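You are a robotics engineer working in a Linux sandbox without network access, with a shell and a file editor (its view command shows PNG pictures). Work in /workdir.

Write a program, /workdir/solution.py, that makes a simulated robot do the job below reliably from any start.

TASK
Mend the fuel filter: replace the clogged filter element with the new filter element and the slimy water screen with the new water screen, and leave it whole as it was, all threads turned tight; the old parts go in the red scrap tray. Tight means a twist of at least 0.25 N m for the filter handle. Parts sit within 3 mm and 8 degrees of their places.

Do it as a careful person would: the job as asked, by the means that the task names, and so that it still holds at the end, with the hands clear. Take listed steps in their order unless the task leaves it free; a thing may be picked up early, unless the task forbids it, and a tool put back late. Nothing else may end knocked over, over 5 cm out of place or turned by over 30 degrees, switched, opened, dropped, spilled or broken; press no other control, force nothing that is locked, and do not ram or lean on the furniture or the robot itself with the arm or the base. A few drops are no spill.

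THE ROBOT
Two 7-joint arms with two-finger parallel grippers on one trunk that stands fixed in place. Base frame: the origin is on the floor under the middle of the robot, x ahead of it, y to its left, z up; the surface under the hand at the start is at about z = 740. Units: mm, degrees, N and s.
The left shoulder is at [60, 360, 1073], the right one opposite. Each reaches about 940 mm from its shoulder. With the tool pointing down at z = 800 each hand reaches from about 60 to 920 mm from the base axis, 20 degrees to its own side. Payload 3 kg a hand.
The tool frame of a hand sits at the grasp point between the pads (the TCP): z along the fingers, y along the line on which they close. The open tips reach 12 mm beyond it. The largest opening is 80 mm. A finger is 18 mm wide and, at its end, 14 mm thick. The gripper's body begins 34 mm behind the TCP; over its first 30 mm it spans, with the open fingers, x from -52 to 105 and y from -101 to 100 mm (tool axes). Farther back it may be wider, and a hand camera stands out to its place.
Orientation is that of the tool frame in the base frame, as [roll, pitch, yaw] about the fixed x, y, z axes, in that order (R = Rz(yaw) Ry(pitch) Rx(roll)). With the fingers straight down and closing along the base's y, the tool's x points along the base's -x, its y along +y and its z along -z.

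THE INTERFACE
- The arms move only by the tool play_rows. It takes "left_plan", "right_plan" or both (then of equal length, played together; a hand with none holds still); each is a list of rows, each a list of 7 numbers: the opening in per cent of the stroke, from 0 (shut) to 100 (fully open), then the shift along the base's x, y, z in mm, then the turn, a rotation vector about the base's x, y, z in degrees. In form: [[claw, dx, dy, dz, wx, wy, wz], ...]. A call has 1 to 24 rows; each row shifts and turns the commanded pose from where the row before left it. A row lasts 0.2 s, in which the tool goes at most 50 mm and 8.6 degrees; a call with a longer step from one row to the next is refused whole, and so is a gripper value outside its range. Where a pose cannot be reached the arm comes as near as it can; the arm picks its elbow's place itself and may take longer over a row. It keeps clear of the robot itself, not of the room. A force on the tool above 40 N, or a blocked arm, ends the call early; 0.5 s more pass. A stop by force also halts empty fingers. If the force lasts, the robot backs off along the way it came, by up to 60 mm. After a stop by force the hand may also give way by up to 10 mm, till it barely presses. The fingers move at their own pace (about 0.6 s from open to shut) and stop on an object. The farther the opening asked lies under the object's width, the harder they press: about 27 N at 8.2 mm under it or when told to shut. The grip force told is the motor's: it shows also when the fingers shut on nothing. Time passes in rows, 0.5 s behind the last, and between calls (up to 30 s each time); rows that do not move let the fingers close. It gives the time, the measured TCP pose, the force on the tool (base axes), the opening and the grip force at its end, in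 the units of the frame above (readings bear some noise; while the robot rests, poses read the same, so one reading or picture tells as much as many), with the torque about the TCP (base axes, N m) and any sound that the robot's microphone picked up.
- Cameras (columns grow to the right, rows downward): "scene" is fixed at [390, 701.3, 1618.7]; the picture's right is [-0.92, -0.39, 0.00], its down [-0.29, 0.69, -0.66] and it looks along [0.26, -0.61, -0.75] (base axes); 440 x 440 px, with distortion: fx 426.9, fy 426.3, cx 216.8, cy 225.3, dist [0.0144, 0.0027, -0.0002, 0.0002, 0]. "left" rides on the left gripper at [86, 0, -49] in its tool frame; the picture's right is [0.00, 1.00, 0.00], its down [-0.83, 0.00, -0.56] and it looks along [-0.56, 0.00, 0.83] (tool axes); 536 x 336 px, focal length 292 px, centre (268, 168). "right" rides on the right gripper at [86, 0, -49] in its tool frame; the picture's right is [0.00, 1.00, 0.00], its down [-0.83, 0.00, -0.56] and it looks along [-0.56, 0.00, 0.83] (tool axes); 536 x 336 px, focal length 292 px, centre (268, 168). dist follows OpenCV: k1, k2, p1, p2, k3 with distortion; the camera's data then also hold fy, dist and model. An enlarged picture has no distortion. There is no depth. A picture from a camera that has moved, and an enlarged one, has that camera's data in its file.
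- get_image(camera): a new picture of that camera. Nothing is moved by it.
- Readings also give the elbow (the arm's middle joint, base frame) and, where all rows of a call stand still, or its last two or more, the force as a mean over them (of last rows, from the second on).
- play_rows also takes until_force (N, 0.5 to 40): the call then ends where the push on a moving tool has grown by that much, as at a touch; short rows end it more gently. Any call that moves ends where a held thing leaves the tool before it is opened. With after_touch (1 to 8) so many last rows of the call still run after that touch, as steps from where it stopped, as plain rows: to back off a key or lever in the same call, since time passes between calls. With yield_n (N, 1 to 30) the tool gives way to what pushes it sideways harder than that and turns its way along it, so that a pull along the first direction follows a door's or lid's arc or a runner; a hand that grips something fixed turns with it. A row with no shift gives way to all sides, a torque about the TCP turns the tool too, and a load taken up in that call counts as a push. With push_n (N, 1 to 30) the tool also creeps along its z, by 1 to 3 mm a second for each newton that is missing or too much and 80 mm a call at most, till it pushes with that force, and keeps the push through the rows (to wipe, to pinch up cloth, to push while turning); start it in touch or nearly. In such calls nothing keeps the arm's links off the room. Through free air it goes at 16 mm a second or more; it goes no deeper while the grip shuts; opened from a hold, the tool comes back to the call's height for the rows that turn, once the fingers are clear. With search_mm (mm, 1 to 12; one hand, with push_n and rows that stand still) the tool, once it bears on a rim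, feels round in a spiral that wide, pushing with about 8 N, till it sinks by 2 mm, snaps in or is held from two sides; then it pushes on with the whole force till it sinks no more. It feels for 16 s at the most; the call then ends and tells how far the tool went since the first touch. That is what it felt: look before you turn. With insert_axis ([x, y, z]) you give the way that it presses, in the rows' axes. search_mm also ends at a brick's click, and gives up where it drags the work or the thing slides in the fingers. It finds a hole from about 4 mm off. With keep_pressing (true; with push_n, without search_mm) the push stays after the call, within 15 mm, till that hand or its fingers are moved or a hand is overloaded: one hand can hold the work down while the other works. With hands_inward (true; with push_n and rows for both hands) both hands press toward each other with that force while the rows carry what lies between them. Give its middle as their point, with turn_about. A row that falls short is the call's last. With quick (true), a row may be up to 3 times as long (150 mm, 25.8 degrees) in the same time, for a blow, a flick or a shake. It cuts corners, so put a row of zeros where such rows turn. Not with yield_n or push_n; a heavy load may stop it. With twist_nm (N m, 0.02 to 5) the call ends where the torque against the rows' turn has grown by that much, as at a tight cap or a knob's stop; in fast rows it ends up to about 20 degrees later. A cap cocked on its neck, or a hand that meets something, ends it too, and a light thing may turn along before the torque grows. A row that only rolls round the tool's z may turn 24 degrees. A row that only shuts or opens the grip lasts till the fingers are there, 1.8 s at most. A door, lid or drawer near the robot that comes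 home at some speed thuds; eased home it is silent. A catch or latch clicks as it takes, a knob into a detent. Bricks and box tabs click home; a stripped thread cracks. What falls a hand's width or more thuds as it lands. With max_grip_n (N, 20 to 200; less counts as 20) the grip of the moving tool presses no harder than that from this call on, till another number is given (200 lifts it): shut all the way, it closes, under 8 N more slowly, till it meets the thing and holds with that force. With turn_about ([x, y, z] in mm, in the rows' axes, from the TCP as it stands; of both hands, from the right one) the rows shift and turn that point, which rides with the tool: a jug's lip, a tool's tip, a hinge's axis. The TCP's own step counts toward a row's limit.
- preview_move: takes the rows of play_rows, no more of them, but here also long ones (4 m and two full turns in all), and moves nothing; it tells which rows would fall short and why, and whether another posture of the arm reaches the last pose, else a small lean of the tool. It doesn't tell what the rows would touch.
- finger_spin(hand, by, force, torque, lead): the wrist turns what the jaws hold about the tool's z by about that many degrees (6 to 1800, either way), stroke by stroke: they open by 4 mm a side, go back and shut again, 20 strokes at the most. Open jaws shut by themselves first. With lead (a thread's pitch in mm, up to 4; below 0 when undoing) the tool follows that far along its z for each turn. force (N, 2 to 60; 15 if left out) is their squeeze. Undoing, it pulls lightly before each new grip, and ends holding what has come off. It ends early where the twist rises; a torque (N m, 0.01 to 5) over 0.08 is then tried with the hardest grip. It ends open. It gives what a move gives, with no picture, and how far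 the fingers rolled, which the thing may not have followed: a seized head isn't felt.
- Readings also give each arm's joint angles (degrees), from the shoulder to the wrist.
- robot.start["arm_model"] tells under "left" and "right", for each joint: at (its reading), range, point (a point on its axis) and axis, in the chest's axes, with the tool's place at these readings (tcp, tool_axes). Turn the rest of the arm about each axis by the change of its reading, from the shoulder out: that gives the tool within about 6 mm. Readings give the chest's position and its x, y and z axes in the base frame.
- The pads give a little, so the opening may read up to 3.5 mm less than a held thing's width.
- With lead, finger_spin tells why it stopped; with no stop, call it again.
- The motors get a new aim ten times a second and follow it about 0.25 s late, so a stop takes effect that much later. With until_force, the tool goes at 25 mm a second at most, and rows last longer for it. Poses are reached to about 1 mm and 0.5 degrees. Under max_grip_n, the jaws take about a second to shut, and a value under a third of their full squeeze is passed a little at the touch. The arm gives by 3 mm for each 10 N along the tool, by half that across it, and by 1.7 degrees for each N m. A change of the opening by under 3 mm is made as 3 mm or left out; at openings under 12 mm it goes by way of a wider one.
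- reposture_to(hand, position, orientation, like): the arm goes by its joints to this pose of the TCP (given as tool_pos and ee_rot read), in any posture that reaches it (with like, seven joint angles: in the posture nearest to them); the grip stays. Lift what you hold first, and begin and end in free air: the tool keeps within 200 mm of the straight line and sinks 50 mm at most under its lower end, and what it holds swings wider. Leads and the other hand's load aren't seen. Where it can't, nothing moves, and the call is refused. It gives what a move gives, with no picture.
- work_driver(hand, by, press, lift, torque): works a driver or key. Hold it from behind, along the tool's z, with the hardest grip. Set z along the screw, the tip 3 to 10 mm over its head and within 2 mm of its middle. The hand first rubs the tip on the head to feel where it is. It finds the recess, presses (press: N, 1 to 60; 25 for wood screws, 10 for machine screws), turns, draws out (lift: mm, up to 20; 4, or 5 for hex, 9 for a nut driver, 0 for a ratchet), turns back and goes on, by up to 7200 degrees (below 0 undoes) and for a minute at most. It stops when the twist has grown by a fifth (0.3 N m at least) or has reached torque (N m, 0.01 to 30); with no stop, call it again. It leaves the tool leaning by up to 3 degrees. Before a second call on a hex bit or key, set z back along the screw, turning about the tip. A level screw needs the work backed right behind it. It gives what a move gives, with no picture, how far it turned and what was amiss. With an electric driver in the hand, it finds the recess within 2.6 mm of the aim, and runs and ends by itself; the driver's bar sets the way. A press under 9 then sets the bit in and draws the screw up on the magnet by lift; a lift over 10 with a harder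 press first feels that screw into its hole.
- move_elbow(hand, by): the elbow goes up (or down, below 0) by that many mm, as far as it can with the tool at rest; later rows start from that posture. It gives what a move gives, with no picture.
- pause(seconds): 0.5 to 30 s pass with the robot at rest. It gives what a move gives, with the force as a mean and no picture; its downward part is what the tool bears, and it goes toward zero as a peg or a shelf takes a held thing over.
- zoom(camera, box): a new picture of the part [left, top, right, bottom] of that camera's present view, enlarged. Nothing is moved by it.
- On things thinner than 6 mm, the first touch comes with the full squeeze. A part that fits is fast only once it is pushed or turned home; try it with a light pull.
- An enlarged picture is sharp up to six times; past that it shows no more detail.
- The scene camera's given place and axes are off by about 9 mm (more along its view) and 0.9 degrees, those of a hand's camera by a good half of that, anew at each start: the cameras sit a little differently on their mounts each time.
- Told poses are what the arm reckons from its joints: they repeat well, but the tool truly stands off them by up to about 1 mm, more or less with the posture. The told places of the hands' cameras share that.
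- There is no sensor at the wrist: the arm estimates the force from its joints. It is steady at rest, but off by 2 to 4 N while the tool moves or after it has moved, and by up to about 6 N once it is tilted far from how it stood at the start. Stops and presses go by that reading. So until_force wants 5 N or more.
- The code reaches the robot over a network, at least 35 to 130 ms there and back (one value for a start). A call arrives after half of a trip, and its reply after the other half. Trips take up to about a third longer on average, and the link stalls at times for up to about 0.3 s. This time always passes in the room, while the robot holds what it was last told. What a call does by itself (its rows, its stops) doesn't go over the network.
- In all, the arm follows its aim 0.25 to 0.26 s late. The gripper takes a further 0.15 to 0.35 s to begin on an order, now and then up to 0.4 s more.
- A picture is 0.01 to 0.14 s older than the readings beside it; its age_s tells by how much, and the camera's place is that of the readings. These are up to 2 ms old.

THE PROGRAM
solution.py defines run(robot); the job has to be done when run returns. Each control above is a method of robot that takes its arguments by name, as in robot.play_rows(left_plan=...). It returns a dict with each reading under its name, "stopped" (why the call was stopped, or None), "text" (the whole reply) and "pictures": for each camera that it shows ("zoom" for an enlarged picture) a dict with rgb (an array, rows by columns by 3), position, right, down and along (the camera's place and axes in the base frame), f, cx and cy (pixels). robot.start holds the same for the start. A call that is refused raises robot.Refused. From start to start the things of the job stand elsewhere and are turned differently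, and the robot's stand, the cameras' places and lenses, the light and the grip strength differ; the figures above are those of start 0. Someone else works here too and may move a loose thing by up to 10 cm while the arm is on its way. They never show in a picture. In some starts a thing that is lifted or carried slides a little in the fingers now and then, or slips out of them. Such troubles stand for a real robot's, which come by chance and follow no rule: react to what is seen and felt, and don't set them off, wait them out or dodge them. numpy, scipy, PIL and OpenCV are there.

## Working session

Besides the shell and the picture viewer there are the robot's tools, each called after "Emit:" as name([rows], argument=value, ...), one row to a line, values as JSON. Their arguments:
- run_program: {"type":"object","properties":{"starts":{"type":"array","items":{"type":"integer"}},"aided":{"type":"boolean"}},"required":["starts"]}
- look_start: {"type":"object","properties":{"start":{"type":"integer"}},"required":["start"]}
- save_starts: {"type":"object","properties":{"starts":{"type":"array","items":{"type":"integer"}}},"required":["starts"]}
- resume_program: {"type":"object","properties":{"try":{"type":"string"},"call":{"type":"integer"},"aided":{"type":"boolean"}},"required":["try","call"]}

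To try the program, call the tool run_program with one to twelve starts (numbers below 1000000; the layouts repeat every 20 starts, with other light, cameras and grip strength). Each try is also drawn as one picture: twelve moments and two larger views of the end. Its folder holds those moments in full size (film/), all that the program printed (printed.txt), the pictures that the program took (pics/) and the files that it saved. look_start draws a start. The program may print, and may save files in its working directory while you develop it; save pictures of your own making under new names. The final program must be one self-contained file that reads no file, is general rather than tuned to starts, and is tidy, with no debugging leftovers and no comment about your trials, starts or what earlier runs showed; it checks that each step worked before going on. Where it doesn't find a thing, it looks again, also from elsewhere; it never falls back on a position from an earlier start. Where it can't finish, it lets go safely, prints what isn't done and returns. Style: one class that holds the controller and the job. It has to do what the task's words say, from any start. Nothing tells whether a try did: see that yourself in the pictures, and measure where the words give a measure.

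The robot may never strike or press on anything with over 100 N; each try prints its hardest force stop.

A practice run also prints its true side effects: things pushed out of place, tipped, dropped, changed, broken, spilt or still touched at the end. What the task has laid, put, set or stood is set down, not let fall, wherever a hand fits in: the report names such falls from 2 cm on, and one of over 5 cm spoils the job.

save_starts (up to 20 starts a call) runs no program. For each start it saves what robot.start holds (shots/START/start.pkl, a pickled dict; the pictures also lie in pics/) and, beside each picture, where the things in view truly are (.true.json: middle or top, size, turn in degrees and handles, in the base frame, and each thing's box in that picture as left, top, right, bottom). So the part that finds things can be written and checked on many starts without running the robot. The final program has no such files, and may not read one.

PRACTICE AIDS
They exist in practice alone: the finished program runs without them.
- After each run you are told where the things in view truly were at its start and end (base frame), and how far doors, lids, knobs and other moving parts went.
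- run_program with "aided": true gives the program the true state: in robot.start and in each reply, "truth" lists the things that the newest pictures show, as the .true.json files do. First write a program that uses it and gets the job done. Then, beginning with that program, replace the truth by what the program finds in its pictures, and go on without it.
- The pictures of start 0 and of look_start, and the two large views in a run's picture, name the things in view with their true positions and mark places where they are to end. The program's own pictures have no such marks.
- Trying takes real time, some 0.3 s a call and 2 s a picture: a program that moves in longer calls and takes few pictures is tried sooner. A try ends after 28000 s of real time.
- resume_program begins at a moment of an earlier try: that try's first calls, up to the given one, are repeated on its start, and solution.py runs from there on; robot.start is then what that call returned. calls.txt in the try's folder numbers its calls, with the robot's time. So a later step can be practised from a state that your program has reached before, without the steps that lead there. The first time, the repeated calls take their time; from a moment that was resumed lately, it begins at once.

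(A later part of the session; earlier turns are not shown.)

```bash
cd /workdir && cat src/c_vision.py
```

```text
# --------------------------------------------------------------------------------------------- vision

# How far a fit may shift and turn a thing, by where it is.
ON_TABLE = [8, 8, 0.1, 0.03, 0.03, 10]
ON_POST = [0.5, 0.5, 4, 0.3, 0.3, 10]
ASKEW = [3, 3, 4, 4, 4, 10]
IN_HAND = [1, 1, 1, 0.3, 1, 0.5]


def ramp(value, low, high):
    return np.clip((value - low) / (high - low), 0, 1)


def log_colours(picture):
    """Blueness, redness and lightness of every pixel, as logarithms."""
    red, green, blue = np.moveaxis(np.log(cv2.GaussianBlur(picture["rgb"].astype(np.float32), (0, 0), 1) + 8), -1, 0)
    return np.stack([blue - red, red - green, green])


def table_tone(picture):
    """The colour of the blue table, as this camera renders it."""
    colours = log_colours(picture)
    return np.median(colours[:, colours[0] >= np.percentile(colours[0], 65)], axis=1)


def make_view(hand, tool, picture, tone, mount, blinds):
    """A picture with its camera, its colour classes and the solids that ride in front of the lens."""
    camera = shift(*picture["position"])
    camera[:3, :3] = Rotation.from_matrix(np.c_[picture["right"], picture["down"], picture["along"]]).as_matrix()
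    red, green, blue = np.moveaxis(picture["rgb"].astype(np.float32), -1, 0)
    image = np.dstack([(red + green + blue) / 3, 1.5 * (blue - red), 1.5 * green - 0.75 * (red + blue)])
    blueness, redness, light = log_colours(picture) - tone[:, None, None]
    around = cv2.medianBlur(np.uint8(np.clip(128 + 60 * light[::4, ::4], 0, 255)), 21).astype(np.float32)
    contrast = light - (cv2.resize(around, light.shape[::-1]) - 128) / 60
    warmth = -blueness - redness
    is_red = ramp(redness - warmth, 0.12, 0.3) * ramp(redness, 0.3, 0.45)
    foreign = ramp(-blueness, 0.16, 0.3) * (1 - is_red)
    colours = dict(foreign=foreign, red=is_red, plain=1 - foreign - is_red,
                   yellow=ramp(warmth, 0.42, 0.65) * ramp(light, -1.3, -0.9),
                   white=foreign * ramp(-warmth, -0.6, -0.45) * ramp(light, -0.3, 0.1),
                   dark=np.maximum(foreign, ramp(-contrast, 0.6, 0.9) * (1 - is_red)) * ramp(-light, -0.3, 0.1),
                   steel=np.maximum(ramp(-blueness, 0.1, 0.22), ramp(np.abs(contrast), 0.25, 0.5)) * (1 - is_red))
    return Record(hand=hand, tool=tool, camera=camera @ mount, centre=np.array([picture["cx"], picture["cy"]]) - 0.5,
                  f=picture["f"], image=image, colours=colours, blinds=blinds, blurred={})


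def project(view, points, camera=None):
    """The pixels of points; points behind the lens land far outside the picture."""
    camera = view.camera if camera is None else camera
    local = (points - camera[:3, 3]) @ camera[:3, :3]
    return np.where(local[..., 2:] > 20, view.centre + view.f * local[..., :2] / np.maximum(local[..., 2:], 20), -1e4)


def in_picture(view, pixels, border=2):
    return ((pixels >= border) & (pixels <= np.array(view.image.shape[1::-1]) - 1 - border)).all(-1)


def pick(image, pixels):
    """The image's values at the nearest pixels."""
    column, row = np.moveaxis(np.rint(pixels).astype(int), -1, 0)
    return image[np.clip(row, 0, image.shape[0] - 1), np.clip(column, 0, image.shape[1] - 1)]


def blurred(view, sigma):
    if sigma not in view.blurred:
        view.blurred[sigma] = cv2.GaussianBlur(view.image, (0, 0), sigma)
    return view.blurred[sigma]


def in_sight(view, points, others):
    return in_picture(view, project(view, points)) & ~hidden(view.blinds + others, points, view.camera[:3, 3], 0.5)


def share_seen(view, model, pose, others):
    return in_sight(view, apply(pose, model.cloud), others).mean()


def seen_enough(views, model, pose, others):
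    """1 if a view shows nearly all of a thing, else less."""
    return ramp(max(share_seen(view, model, pose, others) for view in views), 0, 0.85)


def pixels_per_mm(view, point):
    return view.f / np.linalg.norm(point - view.camera[:3, 3])


def seen_outline(view, shape, others, spacing):
    """The shape's outline in a view, some pixels apart: points, their pixels and the normals in the picture."""
    points, ways = outline(shape, view.camera[:3, 3], spacing / pixels_per_mm(view, shape[0].frame[:3, 3]))
    seen = in_sight(view, points, others)
    points, ways = points[seen], ways[seen]
    pixels = project(view, points)
    ahead = project(view, points + 0.1 * ways) - pixels
    return points, pixels, ahead[:, ::-1] * [1, -1] / (np.linalg.norm(ahead, axis=1, keepdims=True) + 1e-9)


def find_edges(view, pixels, normals, reach):
    """How far along each normal the likeliest edge lies, and how clear it is (0 to 1)."""
    offsets = np.arange(-reach - 1.5, reach + 1.6, 0.5)
    tangents = normals[:, ::-1] * [1, -1]
    spots = (pixels[:, None, None] + offsets[:, None, None] * normals[:, None, None]
             + np.array([-1.0, 1.0])[:, None] * tangents[:, None, None])
    image = blurred(view, 0.7)
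    values = np.stack([map_coordinates(image[..., c], [spots[..., 1], spots[..., 0]], order=1, mode="nearest")
                       for c in range(3)], -1)
    profile = values.mean(2)
    across = np.linalg.norm(profile[:, 2:] - profile[:, :-2], axis=-1)
    clutter = np.linalg.norm(values[:, 2:-2, 1] - values[:, 2:-2, 0], axis=-1) / 2
    before, here, after = across[:, :-2], across[:, 1:-1], across[:, 2:]
    clear = ramp(here - clutter, 1.5, 8) * (here >= before) * (here > after)
    best = np.argmax(clear * here ** 0.3 * np.exp(-0.5 * (offsets[2:-2] / reach) ** 2), 1)
    before, here, after, clear = (a[np.arange(len(best)), best] for a in (before, here, after, clear))
    fine = np.clip(0.25 * (after - before) / np.maximum(2 * here - before - after, 1e-6), -0.25, 0.25)
    return offsets[2:-2][best] + fine, clear


def refine(targets, spread, others):
    """The state, of about the given spread, that brings shapes onto the edges in views.

    A target is a view, a shape and a function that gives the shape's pose in that view for a state.
    """
    state, prior = np.zeros(len(spread)), 1 / np.array(spread, float) ** 2
    for reach in (5, 3, 2):
        parts = []
        for view, shape, pose_for in targets:
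            now = pose_for(state)
            nudges = np.array([pose_for(state + 0.01 * unit) for unit in np.eye(len(state))]) @ inverse(now)
            points, pixels, normals = seen_outline(view, placed(shape, now), others, 3)
            offsets, clear = find_edges(view, pixels, normals, reach)
            slopes = ((project(view, apply(nudges, points)) - pixels) * normals).sum(-1) / 0.01
            parts.append(np.vstack([slopes, offsets, clear * min(2, 100 / max(len(points), 1))]))
        slopes, (offsets, weights) = np.split(np.hstack(parts), [-2])
        step = np.zeros(len(state))
        for _ in range(5):
            weighted = slopes * weights / (1 + (3 * (step @ slopes - offsets) / reach) ** 2)
            step = np.linalg.solve(weighted @ slopes.T + np.diag(prior), weighted @ offsets - prior * state)
        state += step
    return state


def fit(views, shape, pose, spread, others):
    """Moves a shape onto the edges in the views, by about `spread` (three shifts and three turns)."""
    return moved(pose, refine([(view, shape, functools.partial(moved, pose)) for view in views], spread, others))


def seen_marks(shape, eye):
    """For each colour of a shape, the points of that colour that face the eye."""
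    marks = {}
    for solid in shape:
        if solid.colour:
            marks.setdefault(solid.colour, []).append(apply(solid.frame, solid.marks))
    marks = {colour: np.vstack(points) for colour, points in marks.items()}
    return {colour: points[~hidden(shape, points, eye)] for colour, points in marks.items()}


def likeness(views, shape, others, slack, shifts=np.zeros((1, 3))):
    """For each shift of a shape, how well the views show its edges, to `slack` mm, and its colours (0 to 1)."""
    edges, colours = [np.zeros((len(shifts), 6))], {}
    for view in views:
        reach = max(1.5, slack * pixels_per_mm(view, shape[0].frame[:3, 3]))
        image = blurred(view, max(0.7, round(reach / 3)))
        points, _, normals = seen_outline(view, shape, others, 2 * reach)
        pixels = project(view, points + shifts[:, None])
        across, clutter = (np.linalg.norm(pick(image, pixels + way) - pick(image, pixels - way), axis=-1)
                           for way in (reach * normals, reach * normals[:, ::-1] * [1, -1]))
        edges.append(ramp(across - 1.5 * clutter, 4, 18))
        for colour, points in seen_marks(shape, view.camera[:3, 3]).items():
            pixels = project(view, points[in_sight(view, points, others)] + shifts[:, None])
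            colours.setdefault(colour, [np.full((len(shifts), 2), 0.4)]).append(pick(view.colours[colour], pixels))
    shares = [np.hstack(values).mean(1) for values in colours.values()]
    return np.hstack(edges).mean(1) * np.prod(shares, 0) ** (1 / len(shares))


def best_shift(views, shape, poses, others, slack, shifts):
    """The best likeness and pose out of some poses, each tried at all the shifts."""
    scores = np.array([likeness(views, placed(shape, pose), others, slack, shifts) for pose in poses])
    which, where = np.unravel_index(scores.argmax(), scores.shape)
    return scores.max(), shift(*shifts[where]) @ poses[which]


def match(views, model, shape, poses, shifts, spread, others):
    """The best score (about 1 for a right fit) and pose of a shape, out of some poses and shifts, refined."""
    coarse = np.linalg.norm(shifts[0] - shifts[1]) if len(shifts) > 1 else 0
    starts = {}
    for pose in poses:
        starts.setdefault(round(tilt_of(pose) / 30), []).append(best_shift(views, shape, [pose], others, coarse, shifts))
    results = []
    for _, pose in itertools.chain(*(sorted(group, key=score_of)[-2:] for group in starts.values())):
        step = coarse
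        while step > 3.5:
            step /= 2
            swing = min(6, np.degrees(3 * step / model.size))
            tries = [moved(pose, np.array([0, 0, 0, 0, 0, k * swing])) for k in range(-3, 4)]
            pose = best_shift(views, shape, tries, others, step / 2, lattice(step / 2, 3 * step, 3 * step))[1]
        pose = fit(views, shape, pose, spread, others)
        results.append((likeness(views, placed(shape, pose), others, 1)[0] / model.good, pose))
    return max(results, key=score_of)


def score_of(result):
    return result[0]


def uncovered(view, solids):
    """A mask of the pixels that none of the solids covers, with a rim of zeros."""
    mask = np.pad(np.ones(np.array(view.image.shape[:2]) - 2, np.float32), 1)
    for solid in view.blinds + solids:
        pixels = project(view, apply(solid.frame, solid.marks + 3 * np.sign(solid.marks)))
        pixels = pixels[(np.abs(pixels) < 5e3).all(1)]
        if len(pixels):
            cv2.fillConvexPoly(mask, cv2.convexHull(np.int32(pixels)), 0)
    return mask


def bare_table(views, margin):
    """Points of the table top that have nothing but bare table within the margin."""
    grid = lattice(10, 500, 750) + [720, 0, TABLE_HEIGHT]
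    bare = np.max([pick(view.colours["plain"] * uncovered(view, []), project(view, grid)) for view in views], 0)
    bare = cv2.medianBlur(np.uint8(bare > 0.5).reshape(-1, 151), 3)
    labels = cv2.connectedComponents(np.uint8(cv2.distanceTransform(np.pad(bare, 1), cv2.DIST_L2, 5) > margin / 10))[1]
    labels = labels[1:-1, 1:-1].ravel()
    sizes = np.bincount(labels)
    return grid[(labels > 0) & (sizes[labels] >= 0.2 * sizes[1:].max(initial=0))]


def likely_places(views, model, shape, table, others, count):
    """Poses, within the span of some points of the table, where the views show the shape's colours on plain ground."""
    if not len(table):
        return []
    inside = np.maximum(np.ptp(table, axis=0)[:2] / 2 + 30 - model.size / 5, 0)
    spots = lattice(model.grain, *inside) + (table.min(0) + table.max(0)) / 2
    masks = [uncovered(view, others) for view in views]
    eye = np.mean([view.camera[:3, 3] for view in views], 0) - spots.mean(0)

    def evidence(colour, points, where, neutral):
        points = points[::len(points) // 30 + 1] + where[:, None]
        pixels = [project(view, points) for view in views]
        seen = np.array([pick(mask, p) for mask, p in zip(masks, pixels)])
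        shown = np.array([pick(view.colours[colour], p) for view, p in zip(views, pixels)])
        return (seen * (shown - neutral)).mean(2).sum(0) / (seen.mean(2).sum(0) + 0.3)

    def score(pose, where):
        solids = placed(shape, pose)
        marks = {colour: points for colour, points in seen_marks(solids, eye).items() if len(points)}
        ground = lattice(model.grain, model.size, model.size)
        room = np.min([distance(solid, ground) for solid in solids], 0) / model.grain
        ground = ground[(room > 0.9) & (room < 2) & ~hidden(solids, ground, eye, model.grain)]
        around = [evidence(colour, ground, where, 0) for colour in {"foreign", *marks} - {"dark", "steel"}]
        return np.mean([evidence(*mark, where, 0.35) for mark in marks.items()], 0) - 0.7 * np.max(around, 0)

    spots = spots[np.hypot(*spots[:, :2].T) < REACH + model.size / 2]
    spots = spots[evidence("plain", model.middle * [[0.2], [1], [1.8]], spots, 0.8) < 0]
    poses = [resting(model, attitude, (0, 0, 0)) for attitude in attitudes(model, 10 if model.size > 300 else 20)]
    scores = np.array([score(pose, spots) for pose in poses])
    nearby, results = lattice(model.grain / 2, model.grain, model.grain), []
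    for index in best_apart(spots, np.where(scores.max(0) > 0, -scores.max(0), np.inf), 3 * model.grain, 40):
        tries = [shift(*spots[index]) @ poses[k] for k in np.argsort(-scores[:, index])[:3]]
        edges, pose = best_shift(views, shape, tries, others, model.grain / 2, nearby)
        results.append((edges * (scores[:, index].max() + 0.2) * seen_enough(views, model, pose, others), pose))
    places = np.array([middle_of(model, pose) for _, pose in results])
    return [results[i][1] for i in best_apart(places, [-score for score, _ in results], 3 * model.grain, count)]


def remounted(view, mount):
    return Record(**dict(vars(view), camera=view.camera @ mount))


def from_tool(view, blinds):
    """The view in the frame of the hand that carries its camera."""
    return Record(**dict(vars(view), camera=inverse(view.tool) @ view.camera, blinds=blinds))


def slide_in_hand(view, model, pose):
    """The least change of a held part's pose, in the tool's frame, that explains a view in that frame."""
    shape = placed(model.shape, pose)
    results = [match([view], model, shape, [np.eye(4)], lattice(1), IN_HAND, [])]
    results += [match([view], model, shape, [turn(y=angle)], lattice(2, 12, 0, 12), IN_HAND, [])
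                for angle in range(-24, 25, 6)]
    return max(results, key=lambda result: result[0] * np.exp(-apart(np.eye(4), result[1]) / 15))


def mount_error(state, hand):
    """A hand camera's error on its mount, out of a state that begins with the filter's six numbers."""
    return motion(state.reshape(-1, 6)[1 + list(SIDES).index(hand)])


def seeming_pose(view, pose, state):
    """Where the filter, or with no pose the hand, seems to be in a view, for a state of all the errors."""
    pose = np.eye(4) if pose is None else moved(pose, state[:6])
    return view.camera @ inverse(view.camera @ mount_error(state, view.hand)) @ pose


def calibrate(views, shape, pose):
    """The filter's score and pose and each camera's error, from views that show the filter and the open pads."""
    model, mounts = MODELS[FILTER], {}
    for hand in SIDES:
        own = [from_tool(view, []) for view in views if view.hand == hand]
        shifts = lattice(2, 14, 14, 24) @ LENS[:3, :3].T
        pads = match(own, model, PAD_FACES, [np.eye(4)], shifts, [2, 2, 2, 0.5, 0.05, 0.5], [])[1]
        mounts[hand] = inverse(own[0].camera) @ inverse(pads) @ own[0].camera
    for reach in (24, 0):
        now = [remounted(view, mounts[view.hand]) for view in views]
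        score, pose = match(now, model, shape, [pose], lattice(4, reach, reach), ON_TABLE, [])
        targets = [(view, shape, functools.partial(seeming_pose, view, pose)) for view in now]
        targets += [(view, PAD_FACES, functools.partial(seeming_pose, view, None))
                    for view in (from_tool(view, []) for view in now)]
        state = refine(targets, ON_TABLE + [3, 3, 3, 0.5, 0.5, 0.5] * len(SIDES), [])
        pose, mounts = moved(pose, state[:6]), {hand: mounts[hand] @ mount_error(state, hand) for hand in SIDES}
    return score, pose, mounts
```

```bash
cd /workdir && cat src/d_arms.py
```

```text
# ----------------------------------------------------------------------------------------------- arms

POSTURES = np.array([[q1, 35, q3, 95, q5, 60, q7] for q1, q3 in ((10, 10), (35, -25)) for q5 in (-100, 0, 100)
                     for q7 in (-150, -45, 60)], float)
TURN_WEIGHT = 3.5


def make_arm(start, hand):
    model = start["arm_model"][hand]
    chest = shift(*start["chest position"])
    chest[:3, :3] = Rotation.from_matrix(np.transpose(start["chest axes"])).as_matrix()
    tool = shift(*model["tcp"])
    tool[:3, :3] = Rotation.from_matrix(np.transpose(model["tool_axes"])).as_matrix()
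    points, axes = np.array(model["point"]), np.array(model["axis"])
    axes /= np.linalg.norm(axes, axis=1, keepdims=True)
    twists = np.zeros((len(axes), 4, 4))
    twists[:, :3, :3] = [np.cross(np.eye(3), axis) for axis in axes]
    twists[:, :3, 3] = np.cross(points, axes)
    return Record(chest=chest, tool=tool, points=points, axes=axes, twists=twists, at=np.array(model["at"]),
                  limits=np.transpose(model["range"]) + [[4], [-4]])


def forward(arm, joints):
    """For rows of joint angles: the tool's poses, and points on and directions of the joints' axes."""
    pose = np.tile(arm.chest, (len(joints), 1, 1))
    points, axes = [], []
    for point, axis, twist, angle in zip(arm.points, arm.axes, arm.twists, np.radians(joints - arm.at).T):
        points.append(pose[:, :3, :3] @ point + pose[:, :3, 3])
        axes.append(pose[:, :3, :3] @ axis)
        angle = angle[:, None, None]
        pose = pose @ (np.eye(4) + np.sin(angle) * twist + (1 - np.cos(angle)) * (twist @ twist))
    return pose @ arm.tool, np.stack(points, 1), np.stack(axes, 1)


def solve(arm, goals, joints, solids, rounds):
    """Joint angles for the goals, found from the given ones, and how awkward they are (infinite if no good)."""
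    for done in range(rounds + 1):
        pose, points, axes = forward(arm, joints)
        error = difference(pose, goals) * np.repeat([1, TURN_WEIGHT], 3)
        if done == rounds or np.abs(error).max() < 0.5:
            break
        slopes = np.dstack([np.radians(np.cross(axes, pose[:, None, :3, 3] - points)), TURN_WEIGHT * axes])
        step = (slopes @ np.linalg.solve(slopes.swapaxes(1, 2) @ slopes + 0.05 * np.eye(6), error[..., None]))[..., 0]
        joints = np.clip(joints + step / np.maximum(1, np.abs(step).max(1, keepdims=True) / 30), *arm.limits)
    forearm = np.linspace(points[:, 3], points[:, 4], 6)
    room = np.min([distance(solid, forearm) for solid in solids], (0, 1))
    near_limit = np.maximum(25 - np.minimum(joints - arm.limits[0], arm.limits[1] - joints), 0)
    strain = ((near_limit ** 2).sum(1) + np.maximum(65 - joints[:, 3], 0) ** 2) / 20
    strain += np.maximum(1200 - points[:, 3, 2], 0) / 10 + np.maximum(110 - room, 0) / 3
    return joints, np.where((np.abs(error).max(1) < 2) & (room > 75), strain, np.inf)


def postures_for(arm, goals, solids):
    """For each goal, joint angles from every starting posture and how awkward they are."""
    joints, strain = solve(arm, np.repeat(goals, len(POSTURES), 0), np.tile(POSTURES, (len(goals), 1)), solids, 14)
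    return joints.reshape(len(goals), len(POSTURES), -1), strain.reshape(len(goals), -1)


def follow(arm, way, joints, solids):
    """The joint angles at the end of a way, for rows of angles at its start, and the worst strain on it."""
    worst = np.zeros(len(joints))
    for goal in along(way, 70, 15):
        joints, strain = solve(arm, goal, joints, solids, 5)
        worst = np.maximum(worst, strain)
        if np.isinf(worst).all():
            break
    return joints, worst


def route(start, end, cloud, solids):
    """The lowest way up, across and down that keeps the cloud out of the solids, or None."""
    ends = start[2, 3], end[2, 3]
    for height in np.arange(min(ends), max(ends) + 250, 30):
        across = [at_height(start, max(ends[0], height)), at_height(end, max(ends[1], height))]
        if not collides(cloud, along(across, 20, 8), solids).any():
            return [start] + across + [end]
    return None


def backed(tool):
    """The tool drawn back along its fingers, to where its camera faces the place that it left."""
    return tool @ shift(z=-80)


def high_up(hand, tool):
    """A pose with the tool's orientation, well above the things on the hand's own side."""
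    pose = tool.copy()
    pose[:3, 3] = np.array([420, 300 * SIDES[hand], 1360]) + WRIST * tool[:3, 2]
    return pose


def stand_off(tool):
    """Where a leaning hand waits before it goes over the post, so that its load does not hide it."""
    return shift(*-80 * tool[:2, 2]) @ tool


def turning_cost(start, end):
    return 0.15 * np.linalg.norm(difference(start, end)[3:])


def off_post(model, tool, height):
    """The tool's way with a part from a height on the post up to where the part is clear of it.

    A part that sits too deep for the tool's lean is taken at a flatter one, and it swivels between the pads
    near the top of the post, which holds it upright.
    """
    clear = shift(z=POST_TOP + 14 - height) @ tool
    if model.seat_lean is None:
        return [tool, clear]
    flat = tool @ turn(y=model.seat_lean - (180 - tilt_of(tool)))
    rise = shift(z=POST_TOP - 40 - height)
    return [flat, rise @ flat, rise @ tool, clear]


def grasp_pose(grip, azimuth):
    return shift(z=grip.level) @ turn(z=azimuth) @ turn(y=-grip.lean) @ turn(x=180)


def levelled(tool):
    """The tool turned the least that makes its fingers close along a level line."""
    across = tool[:3, 1]
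    return moved(tool, np.r_[0, 0, 0, np.degrees(np.cross(across, across * [1, 1, 0]))])


def points_down(tool):
    return tool[2, 2] < -0.3


def rise_for(tool, floor):
    """How far the tool has to rise for the hand to clear a floor."""
    return max(0, floor + 2 - apply(tool, hand_cloud(80))[:, 2].min())


def letting_go(held, tilt):
    """The least awkward tool pose from which a held part comes to rest over the origin at a tilt, and its cost.

    Where the hand would touch the floor, it lets go of the part a little askew or a little above the floor.
    """
    model, options = MODELS[held.name], [(np.inf, None)]
    for askew in range(-model.wobble, model.wobble + 1, 5):
        tool = resting(model, turn(*(tilt + askew) * held.pose[1, :3]), (0, 0, 0)) @ inverse(held.pose)
        rise = rise_for(tool, 2)
        if rise < 10 and points_down(tool):
            options.append((1.5 * abs(askew) + 3 * rise, shift(z=rise) @ tool))
    return min(options, key=score_of)
```

```bash
cd /workdir && cat src/e_job.py
```

```text
# ------------------------------------------------------------------------------------------------ job

# The parts in their order up the post.
CLOGGED = [OLD_SCREEN, OLD_ELEMENT, SPRING, COVER, HANDLE]
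MENDED = [NEW_SCREEN, NEW_ELEMENT, SPRING, COVER, HANDLE]
PARTS = [OLD_SCREEN, NEW_SCREEN, OLD_ELEMENT, NEW_ELEMENT, SPRING, COVER, HANDLE]
GOALS = {OLD_ELEMENT: TRAY, OLD_SCREEN: TRAY, **dict.fromkeys(MENDED, POST)}
DOWN = turn(y=180)
# Where the left hand looks from, as a step from its home; the right hand mirrors it.
LOOKOUTS = np.array([[0, 0, 0, 0, 0, 0], [120, -60, 30, 0, -14, 0], [220, -100, -40, 0, 10, 0],
                     [-40, -80, 0, 0, 22, 0], [200, 120, -40, 0, 0, -50], [100, -130, -40, 0, 0, 35]], float)
SURE, LIKELY = 0.8, 0.45
SEATED = 2.5
TIGHT = 0.75
STROKES = 24
ROUNDS = 45


def other_than(hand):
    return next(side for side in SIDES if side != hand)


class FilterMender:
    """The controller of both arms and the job that they do.  A step that fails raises RuntimeError."""

    def __init__(self, robot):
        self.robot, self.state = robot, dict(robot.start)
        self.arms = {hand: make_arm(robot.start, hand) for hand in SIDES}
        self.tones = {hand: table_tone(robot.start["pictures"][hand]) for hand in SIDES}
        self.mounts = dict.fromkeys(SIDES, np.eye(4))
        self.openings = dict.fromkeys(SIDES, 80)
        self.mistakes = {name: [] for name in MODELS}
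        self.poses, self.views, self.table, self.held = {}, [], np.zeros((0, 3)), None
        self.stirred, self.tight = True, False

    # ------------------------------------------------------------------------------------------ moving

    def call(self, control, **arguments):
        try:
            reply = getattr(self.robot, control)(**arguments)
        except self.robot.Refused as refusal:
            raise RuntimeError(f"{control} was refused: {refusal}") from refusal
        self.state.update(reply)
        self.stirred |= control in ("play_rows", "reposture_to")
        return reply

    def tool(self, hand):
        pose = shift(*self.state[f"{hand}_tool_pos"])
        pose[:3, :3] = Rotation.from_euler("xyz", self.state[f"{hand}_ee_rot"], degrees=True).as_matrix()
        return pose

    def width(self, hand):
        return self.state[f"{hand}_gripper_width"]

    def rows(self, hand, steps):
        return {f"{hand}_plan": [[self.openings[hand] / 0.8, *map(float, step)] for step in steps]}

    def play(self, hand, steps, **options):
        """Plays steps from the hand's present pose; True if they all ran."""
        for first in range(0, len(steps), 24):
            stopped = self.call("play_rows", **self.rows(hand, steps[first:first + 24]), **options)["stopped"]
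            if self.held and self.held.hand == hand and self.width(hand) < self.held.grip.width - 6:
                name, self.held = self.held.name, None
                raise RuntimeError(f"the {name} is not in the fingers")
            if stopped:
                return False
        return True

    def steps_to(self, hand, goal, mm, degrees):
        poses = along([self.tool(hand), goal], mm, degrees)
        return difference(poses[:-1], poses[1:])

    def move(self, hand, *way):
        """Goes through free air, coming to rest at every pose of the way."""
        for goal in way:
            if np.abs(difference(self.tool(hand), goal)).max() < 2.5:
                continue
            done = self.play(hand, self.steps_to(hand, goal, 30 if self.held else 45, 8))
            if not done or gap(self.tool(hand), goal) > 8:
                raise RuntimeError(f"the {hand} hand did not get through: {self.state['stopped']}")

    def settle(self, hand, goal):
        """Goes to a pose and trims the error that the arm is left with."""
        self.move(hand, goal)
        for _ in range(3):
            if np.abs(difference(self.tool(hand), goal)).max() > 0.4:
                self.play(hand, self.steps_to(hand, goal, 5, 2))

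    def feel(self, hand, goal, force, mm):
        """Goes slowly toward a pose until something pushes back; returns how far short of it that leaves the tool."""
        self.play(hand, self.steps_to(hand, goal, mm, 2), until_force=force)
        return gap(self.tool(hand), goal)

    def spin(self, hand, angle, on_thread, **options):
        """Rolls an upright tool about the post, rising or sinking with the thread if it turns the handle."""
        count = int(np.ceil(abs(angle) / (15 if on_thread else 22)))
        return self.play(hand, [np.array([0, 0, on_thread * PITCH / 360, 0, 0, 1]) * angle / count] * count, **options)

    def set_jaws(self, hand, opening):
        self.openings[hand] = opening
        self.play(hand, np.zeros((1, 6)))

    def pinch(self, hand, name, grip):
        """Closes on a part, no farther than the full squeeze needs, and checks its width."""
        self.set_jaws(hand, grip.width - 10)
        if abs(self.width(hand) - grip.width) > 4:
            self.set_jaws(hand, opening_for(grip))
            self.poses.pop(name, None)
            raise RuntimeError(f"the fingers missed the {name}")

    def reposture(self, hand, pose, joints):
        """Goes to a pose by the joints; True if the robot found a way."""
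        angles = Rotation.from_matrix(pose[:3, :3]).as_euler("xyz", degrees=True)
        with contextlib.suppress(RuntimeError):
            self.call("reposture_to", hand=hand, position=pose[:3, 3].tolist(), orientation=angles.tolist(),
                      like=[float(angle) for angle in joints])
        return np.abs(difference(self.tool(hand), pose)).max() < 8

    def reaches(self, hand, way):
        poses = np.array([self.tool(hand), *way])
        steps = [step for step in difference(poses[:-1], poses[1:]) if np.abs(step).max() > 0.5]
        return "fall short" not in self.call("preview_move", **self.rows(hand, steps))["text"]

    def go_home(self, hand):
        """Takes an empty hand up and back to where it overlooks the table."""
        if self.width(hand) > self.openings[hand] + 3:
            self.set_jaws(hand, min(80, self.width(hand) + 22))
        tool, home = self.tool(hand), high_up(hand, DOWN)
        top = high_up(hand, tool)
        if tool[2, 3] < top[2, 3] - 50:
            way = route(tool, top, hand_cloud(80), self.obstacles(hand, None, 10))
            for goal in way or [at_height(tool, top[2, 3]), top]:
                if gap(self.tool(hand), goal) > 3:
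                    self.play(hand, self.steps_to(hand, goal, 45, 8))
        if self.openings[hand] < 80:
            self.set_jaws(hand, 80)
        joints = self.robot.start[f"{hand}_joint angles"]
        if np.abs(difference(self.tool(hand), home)).max() > 3 and not self.reposture(hand, home, joints):
            unwind = joints[-1] - self.state[f"{hand}_joint angles"][-1]
            for _ in range(2):
                self.play(hand, self.steps_to(hand, self.tool(hand) @ turn(z=unwind / 2), 45, 8))
            if not self.reposture(hand, home, joints):
                self.move(hand, home)

    # ------------------------------------------------------------------------------------------ seeing

    def solids(self, *but):
        return [solid for name, pose in self.poses.items() if name not in but
                for solid in placed(MODELS[name].shape, pose)]

    def seat(self, name):
        return self.poses[FILTER] @ shift(z=MODELS[name].seat)

    def on_post(self, name):
        if name not in self.poses:
            return False
        x, y, z = middle_of(MODELS[name], inverse(self.poses[FILTER]) @ self.poses[name])
        return name == FILTER or (np.hypot(x, y) < 10 and z > 40)

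    def assembly(self):
        """The filter with the parts that are on it, as one shape, and the solids of all other things."""
        names = [name for name in self.poses if self.on_post(name)]
        shape = self.solids(*(name for name in self.poses if name not in names))
        return placed(shape, inverse(self.poses[FILTER])), self.solids(*names)

    def look(self, hand, part=None):
        """A view from a hand's camera, or of a part of its picture."""
        if part is None:
            picture = self.call("get_image", camera=hand)["pictures"][hand]
        else:
            picture = self.call("zoom", camera=hand, box=part)["pictures"]["zoom"]
        blinds = [solid for side in SIDES
                  for solid in placed(fingers(self.width(side)) + HAND_BODY * (side != hand), self.tool(side))]
        if self.held:
            blinds += placed(MODELS[self.held.name].shape, self.tool(self.held.hand) @ self.held.pose)
        return make_view(hand, self.tool(hand), picture, self.tones[hand], self.mounts[hand], blinds)

    def look_closely(self, hand):
        """A view that is taken once the arm has stopped swaying."""
        self.call("pause", seconds=0.5)
        return self.look(hand)

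    def look_from(self, lookout):
        """Takes both hands to a lookout, and pictures there unless the robot has not stirred since the last."""
        for hand, side in SIDES.items():
            self.move(hand, moved(high_up(hand, DOWN), lookout * [1, side, 1, side, 1, side]))
        if self.stirred:
            self.views, self.stirred = [self.look(hand) for hand in SIDES], False
            self.table = np.unique(np.vstack([self.table, bare_table(self.views, 30)]), axis=0)

    def enlarged(self, name, guess):
        """Views of the place where a thing is guessed to be, as much enlarged as is of use."""
        model, (poses, shifts, _), views = MODELS[name], guess, []
        middle, span = middle_of(model, poses[0]), model.size + np.ptp(shifts, axis=0).max()
        for view in self.views:
            if share_seen(view, model, poses[0], self.solids(name, TRAY)) < 0.25:
                continue
            frame = np.array(view.image.shape[1::-1])
            scale = min(1.9, 330 / span) / pixels_per_mm(view, middle)
            size = frame / min(scale, 6)
            corner = np.clip(project(view, middle) - size / 2, 0, frame - size)
            views.append(view if scale < 1.5 else self.look(view.hand, [round(c) for c in (*corner, *corner + size)]))
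        return views

    def near_guess(self, name, pose, reach):
        """A guess that a thing is about at a pose: poses, shifts to try on them and the play for a fit."""
        model = MODELS[name]
        if tilt_of(pose) < 1 and gap(pose, at_height(self.poses[FILTER], pose[2, 3])) < 1:
            return [pose @ attitude for attitude in attitudes(model, 10, (0,))], lattice(3, z=9), ON_POST
        return [pose], lattice(3, reach, reach), ON_TABLE if tilt_of(pose) < 1 else ASKEW

    def guesses(self, name):
        """Where a thing may be, the likeliest first."""
        model = MODELS[name]
        if name in self.poses:
            yield self.near_guess(name, self.poses[name], 9)
        elif model.seat and not self.on_post(HANDLE):
            yield self.near_guess(name, self.seat(name), 9)
            rise = min(POST_TOP - model.seat, 48 if name == COVER else np.inf) / 2
            middle = self.seat(name) @ shift(z=rise) @ shift(*model.middle)
            yield ([middle @ attitude @ shift(*-model.middle) for attitude in attitudes(model, 30, (0, 8))],
                   lattice(3, 3, 3, rise), ASKEW)
        others = self.solids(name, *[TRAY] * bool(model.seat))
        for pose in likely_places(self.views, model, model.shape, self.table, others, 4):
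            spot = np.r_[middle_of(model, pose)[:2], TABLE_HEIGHT]
            spot[2] += TRAY_FLOOR * (name != TRAY and self.in_tray(spot))
            yield ([resting(model, attitude, spot) for attitude in attitudes(model, 15)],
                   lattice(model.grain / 2, 1.5 * model.grain, 1.5 * model.grain), ON_TABLE)

    def note(self, name, pose):
        """Keeps a thing's pose.  The post centres an upright part on it, and one that is nearly down is down."""
        self.poses[name] = pose
        if self.on_post(name) and tilt_of(pose) < 3:
            seat = self.seat(name)
            height = pose[2, 3] if pose[2, 3] > seat[2, 3] + SEATED else seat[2, 3]
            self.poses[name] = at_height(seat, height) @ turn(z=rolled(seat, pose))

    def recognise(self, name, views, guess):
        model = MODELS[name]
        return match(views, model, model.shape, *guess, self.solids(name)) if views else (0, guess[0][0])

    def spot_thing(self, name):
        """The best score and pose for a thing in the present views.  Places that have deceived count for less."""
        results = [(0, None)]
        for guess in self.guesses(name):
            score, pose = self.recognise(name, self.enlarged(name, guess), guess)
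            score *= seen_enough(self.views, MODELS[name], pose, self.solids(name, TRAY, FILTER))
            doubts = sum(gap(pose, wrong) < 15 for wrong in self.mistakes[name])
            results.append((score * 0.7 ** doubts, pose))
            if results[-1][0] >= SURE:
                break
        return max(results, key=score_of)

    def find(self, name, lookouts=LOOKOUTS):
        """Looks for a thing from one place after another; True if it was found."""
        score, pose = 0, None
        for lookout in lookouts:
            self.look_from(lookout)
            score, pose = max((score, pose), self.spot_thing(name), key=score_of)
            if score >= SURE:
                break
        self.look_from(LOOKOUTS[0])
        if score >= LIKELY:
            self.note(name, pose)
        return score >= LIKELY

    def survey(self):
        """Follows up whatever has left its place on the table, and finds whatever has no known place."""
        if FILTER not in self.poses:
            self.measure_filter()
            self.find(LEAFLET, LOOKOUTS[1:])
        self.look_from(LOOKOUTS[0])
        for name in [name for name in self.poses if not self.on_post(name)]:
            model, pose, others = MODELS[name], self.poses[name], self.solids(name)
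            if (seen_enough(self.views, model, pose, others) > 0.7
                    and likeness(self.views, placed(model.shape, pose), others, 3) < LIKELY * model.good):
                score, pose = self.spot_thing(name)
                if score >= SURE:
                    self.note(name, pose)
        for name in [TRAY] + PARTS:
            if name not in self.poses and not self.find(name):
                raise RuntimeError(f"the {name} is nowhere to be seen")

    def sight_filter(self, shape):
        """Finds the filter roughly, from above."""
        model = MODELS[FILTER]
        for lookout in LOOKOUTS:
            self.look_from(lookout)
            for pose in likely_places(self.views, model, shape, self.table, [], 3):
                view = max(self.views, key=lambda v: share_seen(v, model, pose, []))
                score, pose = match([view], model, shape, [pose @ a for a in attitudes(model, 20)],
                                    lattice(6, 18, 18), ON_TABLE, [])
                if score >= LIKELY:
                    return at_height(pose, TABLE_HEIGHT)
< truncated lines 295-417 >
...eld=Record(hand=hand, name=name, grip=grip, pose=lie), cost=0))
        return self.clear_and_in_reach(hand, grip, options, self.obstacles(hand, name) + placed(model.shape, pose))

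    def set_downs(self, held, place):
        """Ways that lead upward from where a held part is let go, each with the pose that the part is left in.

        A part that cannot be stood upright from its grip is laid with its top to the robot, for the next grip.
        """
        model, options = MODELS[held.name], []
        if place == POST:
            for pose in (self.seat(held.name) @ turn(z=heading) for heading in ALL_ROUND):
                options.append(Record(way=off_post(model, pose @ inverse(held.pose), model.seat), pose=pose, cost=0))
        else:
            spots = list(zip(*self.spots(held.hand, held.name, place)))
            on_side = [model.tilts[1], -model.tilts[1]] * (place == TRAY or abs(held.grip.lean) >= 90)
            for tilt in [0] + on_side:
                awkward, tool = letting_go(held, tilt)
                rest = resting(model, turn(*tilt * held.pose[1, :3]), (0, 0, 0))
                for (spot, cost), heading in itertools.product(spots * np.isfinite(awkward), ALL_ROUND):
                    frame = shift(*spot) @ turn(z=heading)
                    cost += awkward + bool(tilt) * (40 if place == TRAY else 200 + 60 * (frame @ rest)[0, 2])
                    options.append(Record(way=[frame @ tool, shift(z=45) @ frame @ tool], pose=frame @ rest, cost=cost))
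        return self.clear_and_in_reach(held.hand, held.grip, options, self.obstacles(held.hand, held.name))

    def carries(self, held, start, ends, place):
        """Routes from a pose to some set-downs, the cheapest first."""
        cloud = np.vstack([hand_cloud(held.grip.width), apply(held.pose, MODELS[held.name].cloud)])
        solids = self.obstacles(held.hand, held.name, 8)
        for end in sorted(ends, key=lambda e: e.cost + turning_cost(start, e.way[-1])):
            if way := route(start, stand_off(end.way[-1]) if place == POST else end.way[-1], cloud, solids):
                down = end.way[::-1]
                yield Record(route=way, down=down, pose=end.pose, whole=way + down + [backed(down[-1])])

    def plans(self, name, grip, place, spin):
        """Ways to get at a part with a grip, after which it can be taken to the place or spun, the easiest first."""
        options = []
        for hand in SIDES:
            takes = self.take_offs(hand, name, grip, spin)
            ends = self.set_downs(takes[0].held, place) if takes and not spin else []
            for take in takes if ends or spin else ():
                later = min((end.cost + turning_cost(take.way[-1], end.way[-1]) for end in ends), default=0)
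                options.append((take.cost + later, take, ends))
        for _, take, ends in sorted(options, key=score_of):
            hand, first = take.held.hand, take.way[0]
            approach = route(high_up(hand, first), backed(first), hand_cloud(80), self.obstacles(hand, None, 8))
            if approach is None:
                continue
            arm, solids = self.arms[hand], self.obstacles(hand, None)
            joints, coming = follow(arm, [first] + approach[::-1], take.joints, solids)
            lifted, lifting = follow(arm, take.way, take.joints, solids)
            onward = [[]] if spin else (carry.whole for carry in self.carries(take.held, take.way[-1], ends, place))
            for rest in itertools.islice(onward, 6 * np.isfinite(coming + lifting).any()):
                strain = coming + lifting + follow(arm, take.way[-1:] + rest, lifted, solids)[1]
                if np.isfinite(strain).any():
                    yield Record(held=take.held, joints=joints[strain.argmin()], approach=approach, way=take.way,
                                 rest=rest)
                    break

    def choose(self, name, grips, place, spin=0):
        """Puts an arm into the posture for a plan that the robot's own preview bears out."""
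        for grip in grips:
            for plan in itertools.islice(self.plans(name, grip, place, spin), 5):
                hand, whole = plan.held.hand, plan.approach + plan.way + plan.rest
                self.go_home(other_than(hand))
                if self.reposture(hand, whole[0], plan.joints) and self.reaches(hand, whole):
                    return plan
        return None

    # ---------------------------------------------------------------------------------------- handling

    def close_in(self, plan):
        """Brings the open fingers round a part; returns the plan's way, set right by a close look."""
        hand, name = plan.held.hand, plan.held.name
        model, expected = MODELS[name], self.poses[name]
        self.openings[hand] = opening_for(plan.held.grip)
        self.move(hand, *plan.approach)
        view = self.look(hand)
        if not self.sight_part(name, view):
            self.mistakes[name].append(expected)
            raise RuntimeError(f"the {name} is not where it was expected")
        step = difference(expected @ shift(*model.middle),
                          nearest_alike(model, self.poses[name], expected) @ shift(*model.middle))
        if np.abs(step).max() > 10:
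            raise RuntimeError(f"the {name} has moved")
        middle = shift(*middle_of(model, expected))
        change = moved(middle, step * [1, 1, 1, 0, 0, 1]) @ inverse(middle)
        if self.on_post(name):
            change = self.sight_post(view) @ change
        way = [change @ pose for pose in plan.way]
        self.settle(hand, way[0] @ shift(z=-45))
        if self.feel(hand, way[0], 9, 4) > 3.5:
            raise RuntimeError(f"the fingers met something on their way to the {name}")
        return way

    def pick_up(self, plan):
        hand, name = plan.held.hand, plan.held.name
        way = self.close_in(plan)
        self.pinch(hand, name, plan.held.grip)
        self.held = plan.held
        del self.poses[name]
        self.move(hand, *way[1:])

    def slide_on(self, way):
        """Threads the held part onto the post and takes it down; where it catches, it feels for the hole."""
        hand, name = self.held.hand, self.held.name
        self.settle(hand, way[0])
        *legs, last = way[1:]
        last = shift(z=THREAD_LENGTH * (name == HANDLE)) @ last
        offset = np.eye(4)
        for leg, (start, goal) in enumerate(itertools.pairwise([way[0], *legs, last])):
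            if gap(start, goal) < 1:
                self.move(hand, offset @ goal)
                continue
            for _ in range(3):
                self.feel(hand, shift(z=-3) @ offset @ goal, 7, 2.5)
                if self.tool(hand)[2, 3] < goal[2, 3] + SEATED:
                    break
                self.play(hand, np.zeros((3, 6)), push_n=8, search_mm=7, insert_axis=[0, 0, -1])
                offset = shift(*difference(goal, self.tool(hand))[:2])
            if self.tool(hand)[2, 3] > goal[2, 3] + SEATED:
                self.move(hand, *(offset @ pose for pose in way[leg::-1]))
                raise RuntimeError(f"the {name} does not go down the post")

    def lower(self, way):
        """Lowers the held part until it touches the table or the tray."""
        hand, (above, down) = self.held.hand, way
        self.move(hand, above)
        self.feel(hand, shift(z=-8) @ down, 7, 2.5)
        if self.tool(hand)[2, 3] > down[2, 3] + 12:
            self.move(hand, above)
            raise RuntimeError(f"something is in the way of the {self.held.name}")

    def release(self, pose):
        """Lets go of a part that stands at the pose, draws back and looks whether it has stayed there."""
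        held, self.held = self.held, None
        self.note(held.name, pose)
        self.set_jaws(held.hand, opening_for(held.grip))
        self.move(held.hand, backed(self.tool(held.hand)))
        self.sight_part(held.name, self.look(held.hand))

    def deliver(self, place):
        """Carries the held part to a place and stands it there.  If things shift on the way, it plans anew."""
        held = self.held
        for _ in range(4):
            carries = self.carries(held, self.tool(held.hand), self.set_downs(held, place), place)
            carry = next((c for c in itertools.islice(carries, 40) if self.reaches(held.hand, c.whole)), None)
            if carry is None:
                raise RuntimeError(f"the {held.name} cannot be taken to the {place} as it is held")
            self.move(held.hand, *carry.route)
            view = self.look(held.hand)
            if self.sight_held(view) and (place != TRAY or self.sight_tray(view)):
                break
        if place == POST:
            self.slide_on(self.sight_post(view) @ carry.down)
        else:
            self.lower(carry.down)
        self.release(carry.pose)

    def let_go(self):
        """Stands a held part aside or, failing that, lowers it onto whatever lies below."""
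        with contextlib.suppress(RuntimeError):
            if self.held:
                self.deliver(ASIDE)
        with contextlib.suppress(RuntimeError):
            if held := self.held:
                self.feel(held.hand, at_height(self.tool(held.hand), TABLE_HEIGHT), 8, 4)
                self.held = None
                self.set_jaws(held.hand, opening_for(held.grip))

    # ----------------------------------------------------------------------------------------- the job

    def grip_handle(self, spin):
        """Brings a hand round the handle, in a posture that leaves its wrist room to spin."""
        plan = self.choose(HANDLE, MODELS[HANDLE].usual, None, spin)
        if plan is None:
            raise RuntimeError("neither hand can turn the handle")
        return plan.held, self.close_in(plan)[0]

    def unscrew(self):
        """Undoes the handle half a turn at a time until it follows a light pull, and stands it aside."""
        held, start = self.grip_handle(180)
        hand = held.hand
        for _ in range(STROKES):
            self.pinch(hand, HANDLE, held.grip)
            if not self.spin(hand, 180, True):
                raise RuntimeError("the handle does not turn")
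            start, turned = shift(z=PITCH / 2) @ start, self.tool(hand)
            if self.feel(hand, shift(z=12) @ turned, 8, 3) < 3 and not self.state["stopped"]:
                self.held, self.tight = held, False
                del self.poses[HANDLE]
                self.move(hand, shift(z=25) @ turned)
                return self.deliver(ASIDE)
            self.move(hand, turned)
            self.set_jaws(hand, 80)
            self.spin(hand, -180, False)
            self.settle(hand, start)
        raise RuntimeError("the handle does not come off")

    def twist(self, hand):
        return self.state[f"{hand}_torque"][2]

    def tighten(self):
        """Runs the handle down its thread and turns it on in small steps until it holds a firm twist."""
        held, start = self.grip_handle(-200)
        hand, lowest = held.hand, self.seat(HANDLE)[2, 3] + held.grip.level
        for _ in range(STROKES):
            self.pinch(hand, HANDLE, held.grip)
            while (left := 180 - rolled(start, self.tool(hand))) > 3:
                if self.spin(hand, -left, True, twist_nm=0.5):
                    break
                for _ in range(10):
                    if rolled(start, self.tool(hand)) > 195:
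                        break
                    self.spin(hand, -3, False)
                    if self.twist(hand) >= TIGHT:
                        return self.check_shut(hand)
            start = start @ turn(z=rolled(start, self.tool(hand)) - 180)
            start = at_height(start, max(lowest, start[2, 3] - PITCH / 2))
            self.set_jaws(hand, 80)
            self.spin(hand, 180, False)
            self.settle(hand, start)
        raise RuntimeError("the handle does not get tight")

    def check_shut(self, hand):
        """Lets go of the tight handle and looks whether it has come right down."""
        self.set_jaws(hand, 50)
        self.move(hand, backed(self.tool(hand)))
        if not self.sight_part(HANDLE, self.look(hand)) or gap(self.poses[HANDLE], self.seat(HANDLE)) > SEATED:
            raise RuntimeError("the handle is tight but not seen to be down")
        self.tight = True

    def transfer(self, name, place):
        """Takes a part to its place.  If that cannot be done, it stands the part, or one in its way, aside."""
        model, pose = MODELS[name], self.poses[name]
        choices = [(name, model.usual + model.spare * (place != POST and not self.on_post(name)), place)]
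        if not self.on_post(name):
            choices.append((name, model.usual + model.spare, ASIDE))
        choices += [(other, MODELS[other].usual + MODELS[other].spare, ASIDE) for other in PARTS
                    if other != name and not self.on_post(other) and not self.is_at(other, TRAY)
                    and gap(at_height(pose, TABLE_HEIGHT), self.poses[other]) < 140]
        for part, grips, goal in choices:
            if plan := self.choose(part, grips, goal):
                self.pick_up(plan)
                return self.deliver(goal)
        self.mistakes[name].append(self.poses.pop(name))
        raise RuntimeError(f"neither hand can take the {name}")

    def left_to_do(self):
        """The parts that are not yet in their places, with these places, in the order of work."""
        return [(name, place) for name, place in GOALS.items() if not self.is_at(name, place)]

    def advance(self):
        """Looks at the state of things and takes the step that it calls for; False if there is none left."""
        self.survey()
        stack, moves = [name for name in PARTS if self.on_post(name)], self.left_to_do()
        if stack != MENDED[:len(stack)] or any(name in stack[:-1] for name, _ in moves):
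            moves = [(stack[-1], TRAY if GOALS[stack[-1]] == TRAY else ASIDE)]
        if moves and moves[0][0] == HANDLE and HANDLE in stack:
            self.unscrew()
        elif moves:
            self.transfer(*moves[0])
        elif not self.tight:
            self.tighten()
        else:
            return False
        return True

    def mend(self):
        """Does the whole job, or says what is left of it."""
        for _ in range(ROUNDS):
            try:
                if not self.advance():
                    print("The filter is mended and tight, and the old parts are in the scrap tray.")
                    return
            except RuntimeError as mishap:
                print(f"Mishap: {mishap}.")
                self.let_go()
            for hand in SIDES:
                with contextlib.suppress(RuntimeError):
                    self.go_home(hand)
        undone = [f"take the {name} to the {place}" for name, place in self.left_to_do()]
        print("Giving up. Not done:", "; ".join(undone + ["tighten the handle"] * (not self.tight)))


def run(robot):
    FilterMender(robot).mend()
```

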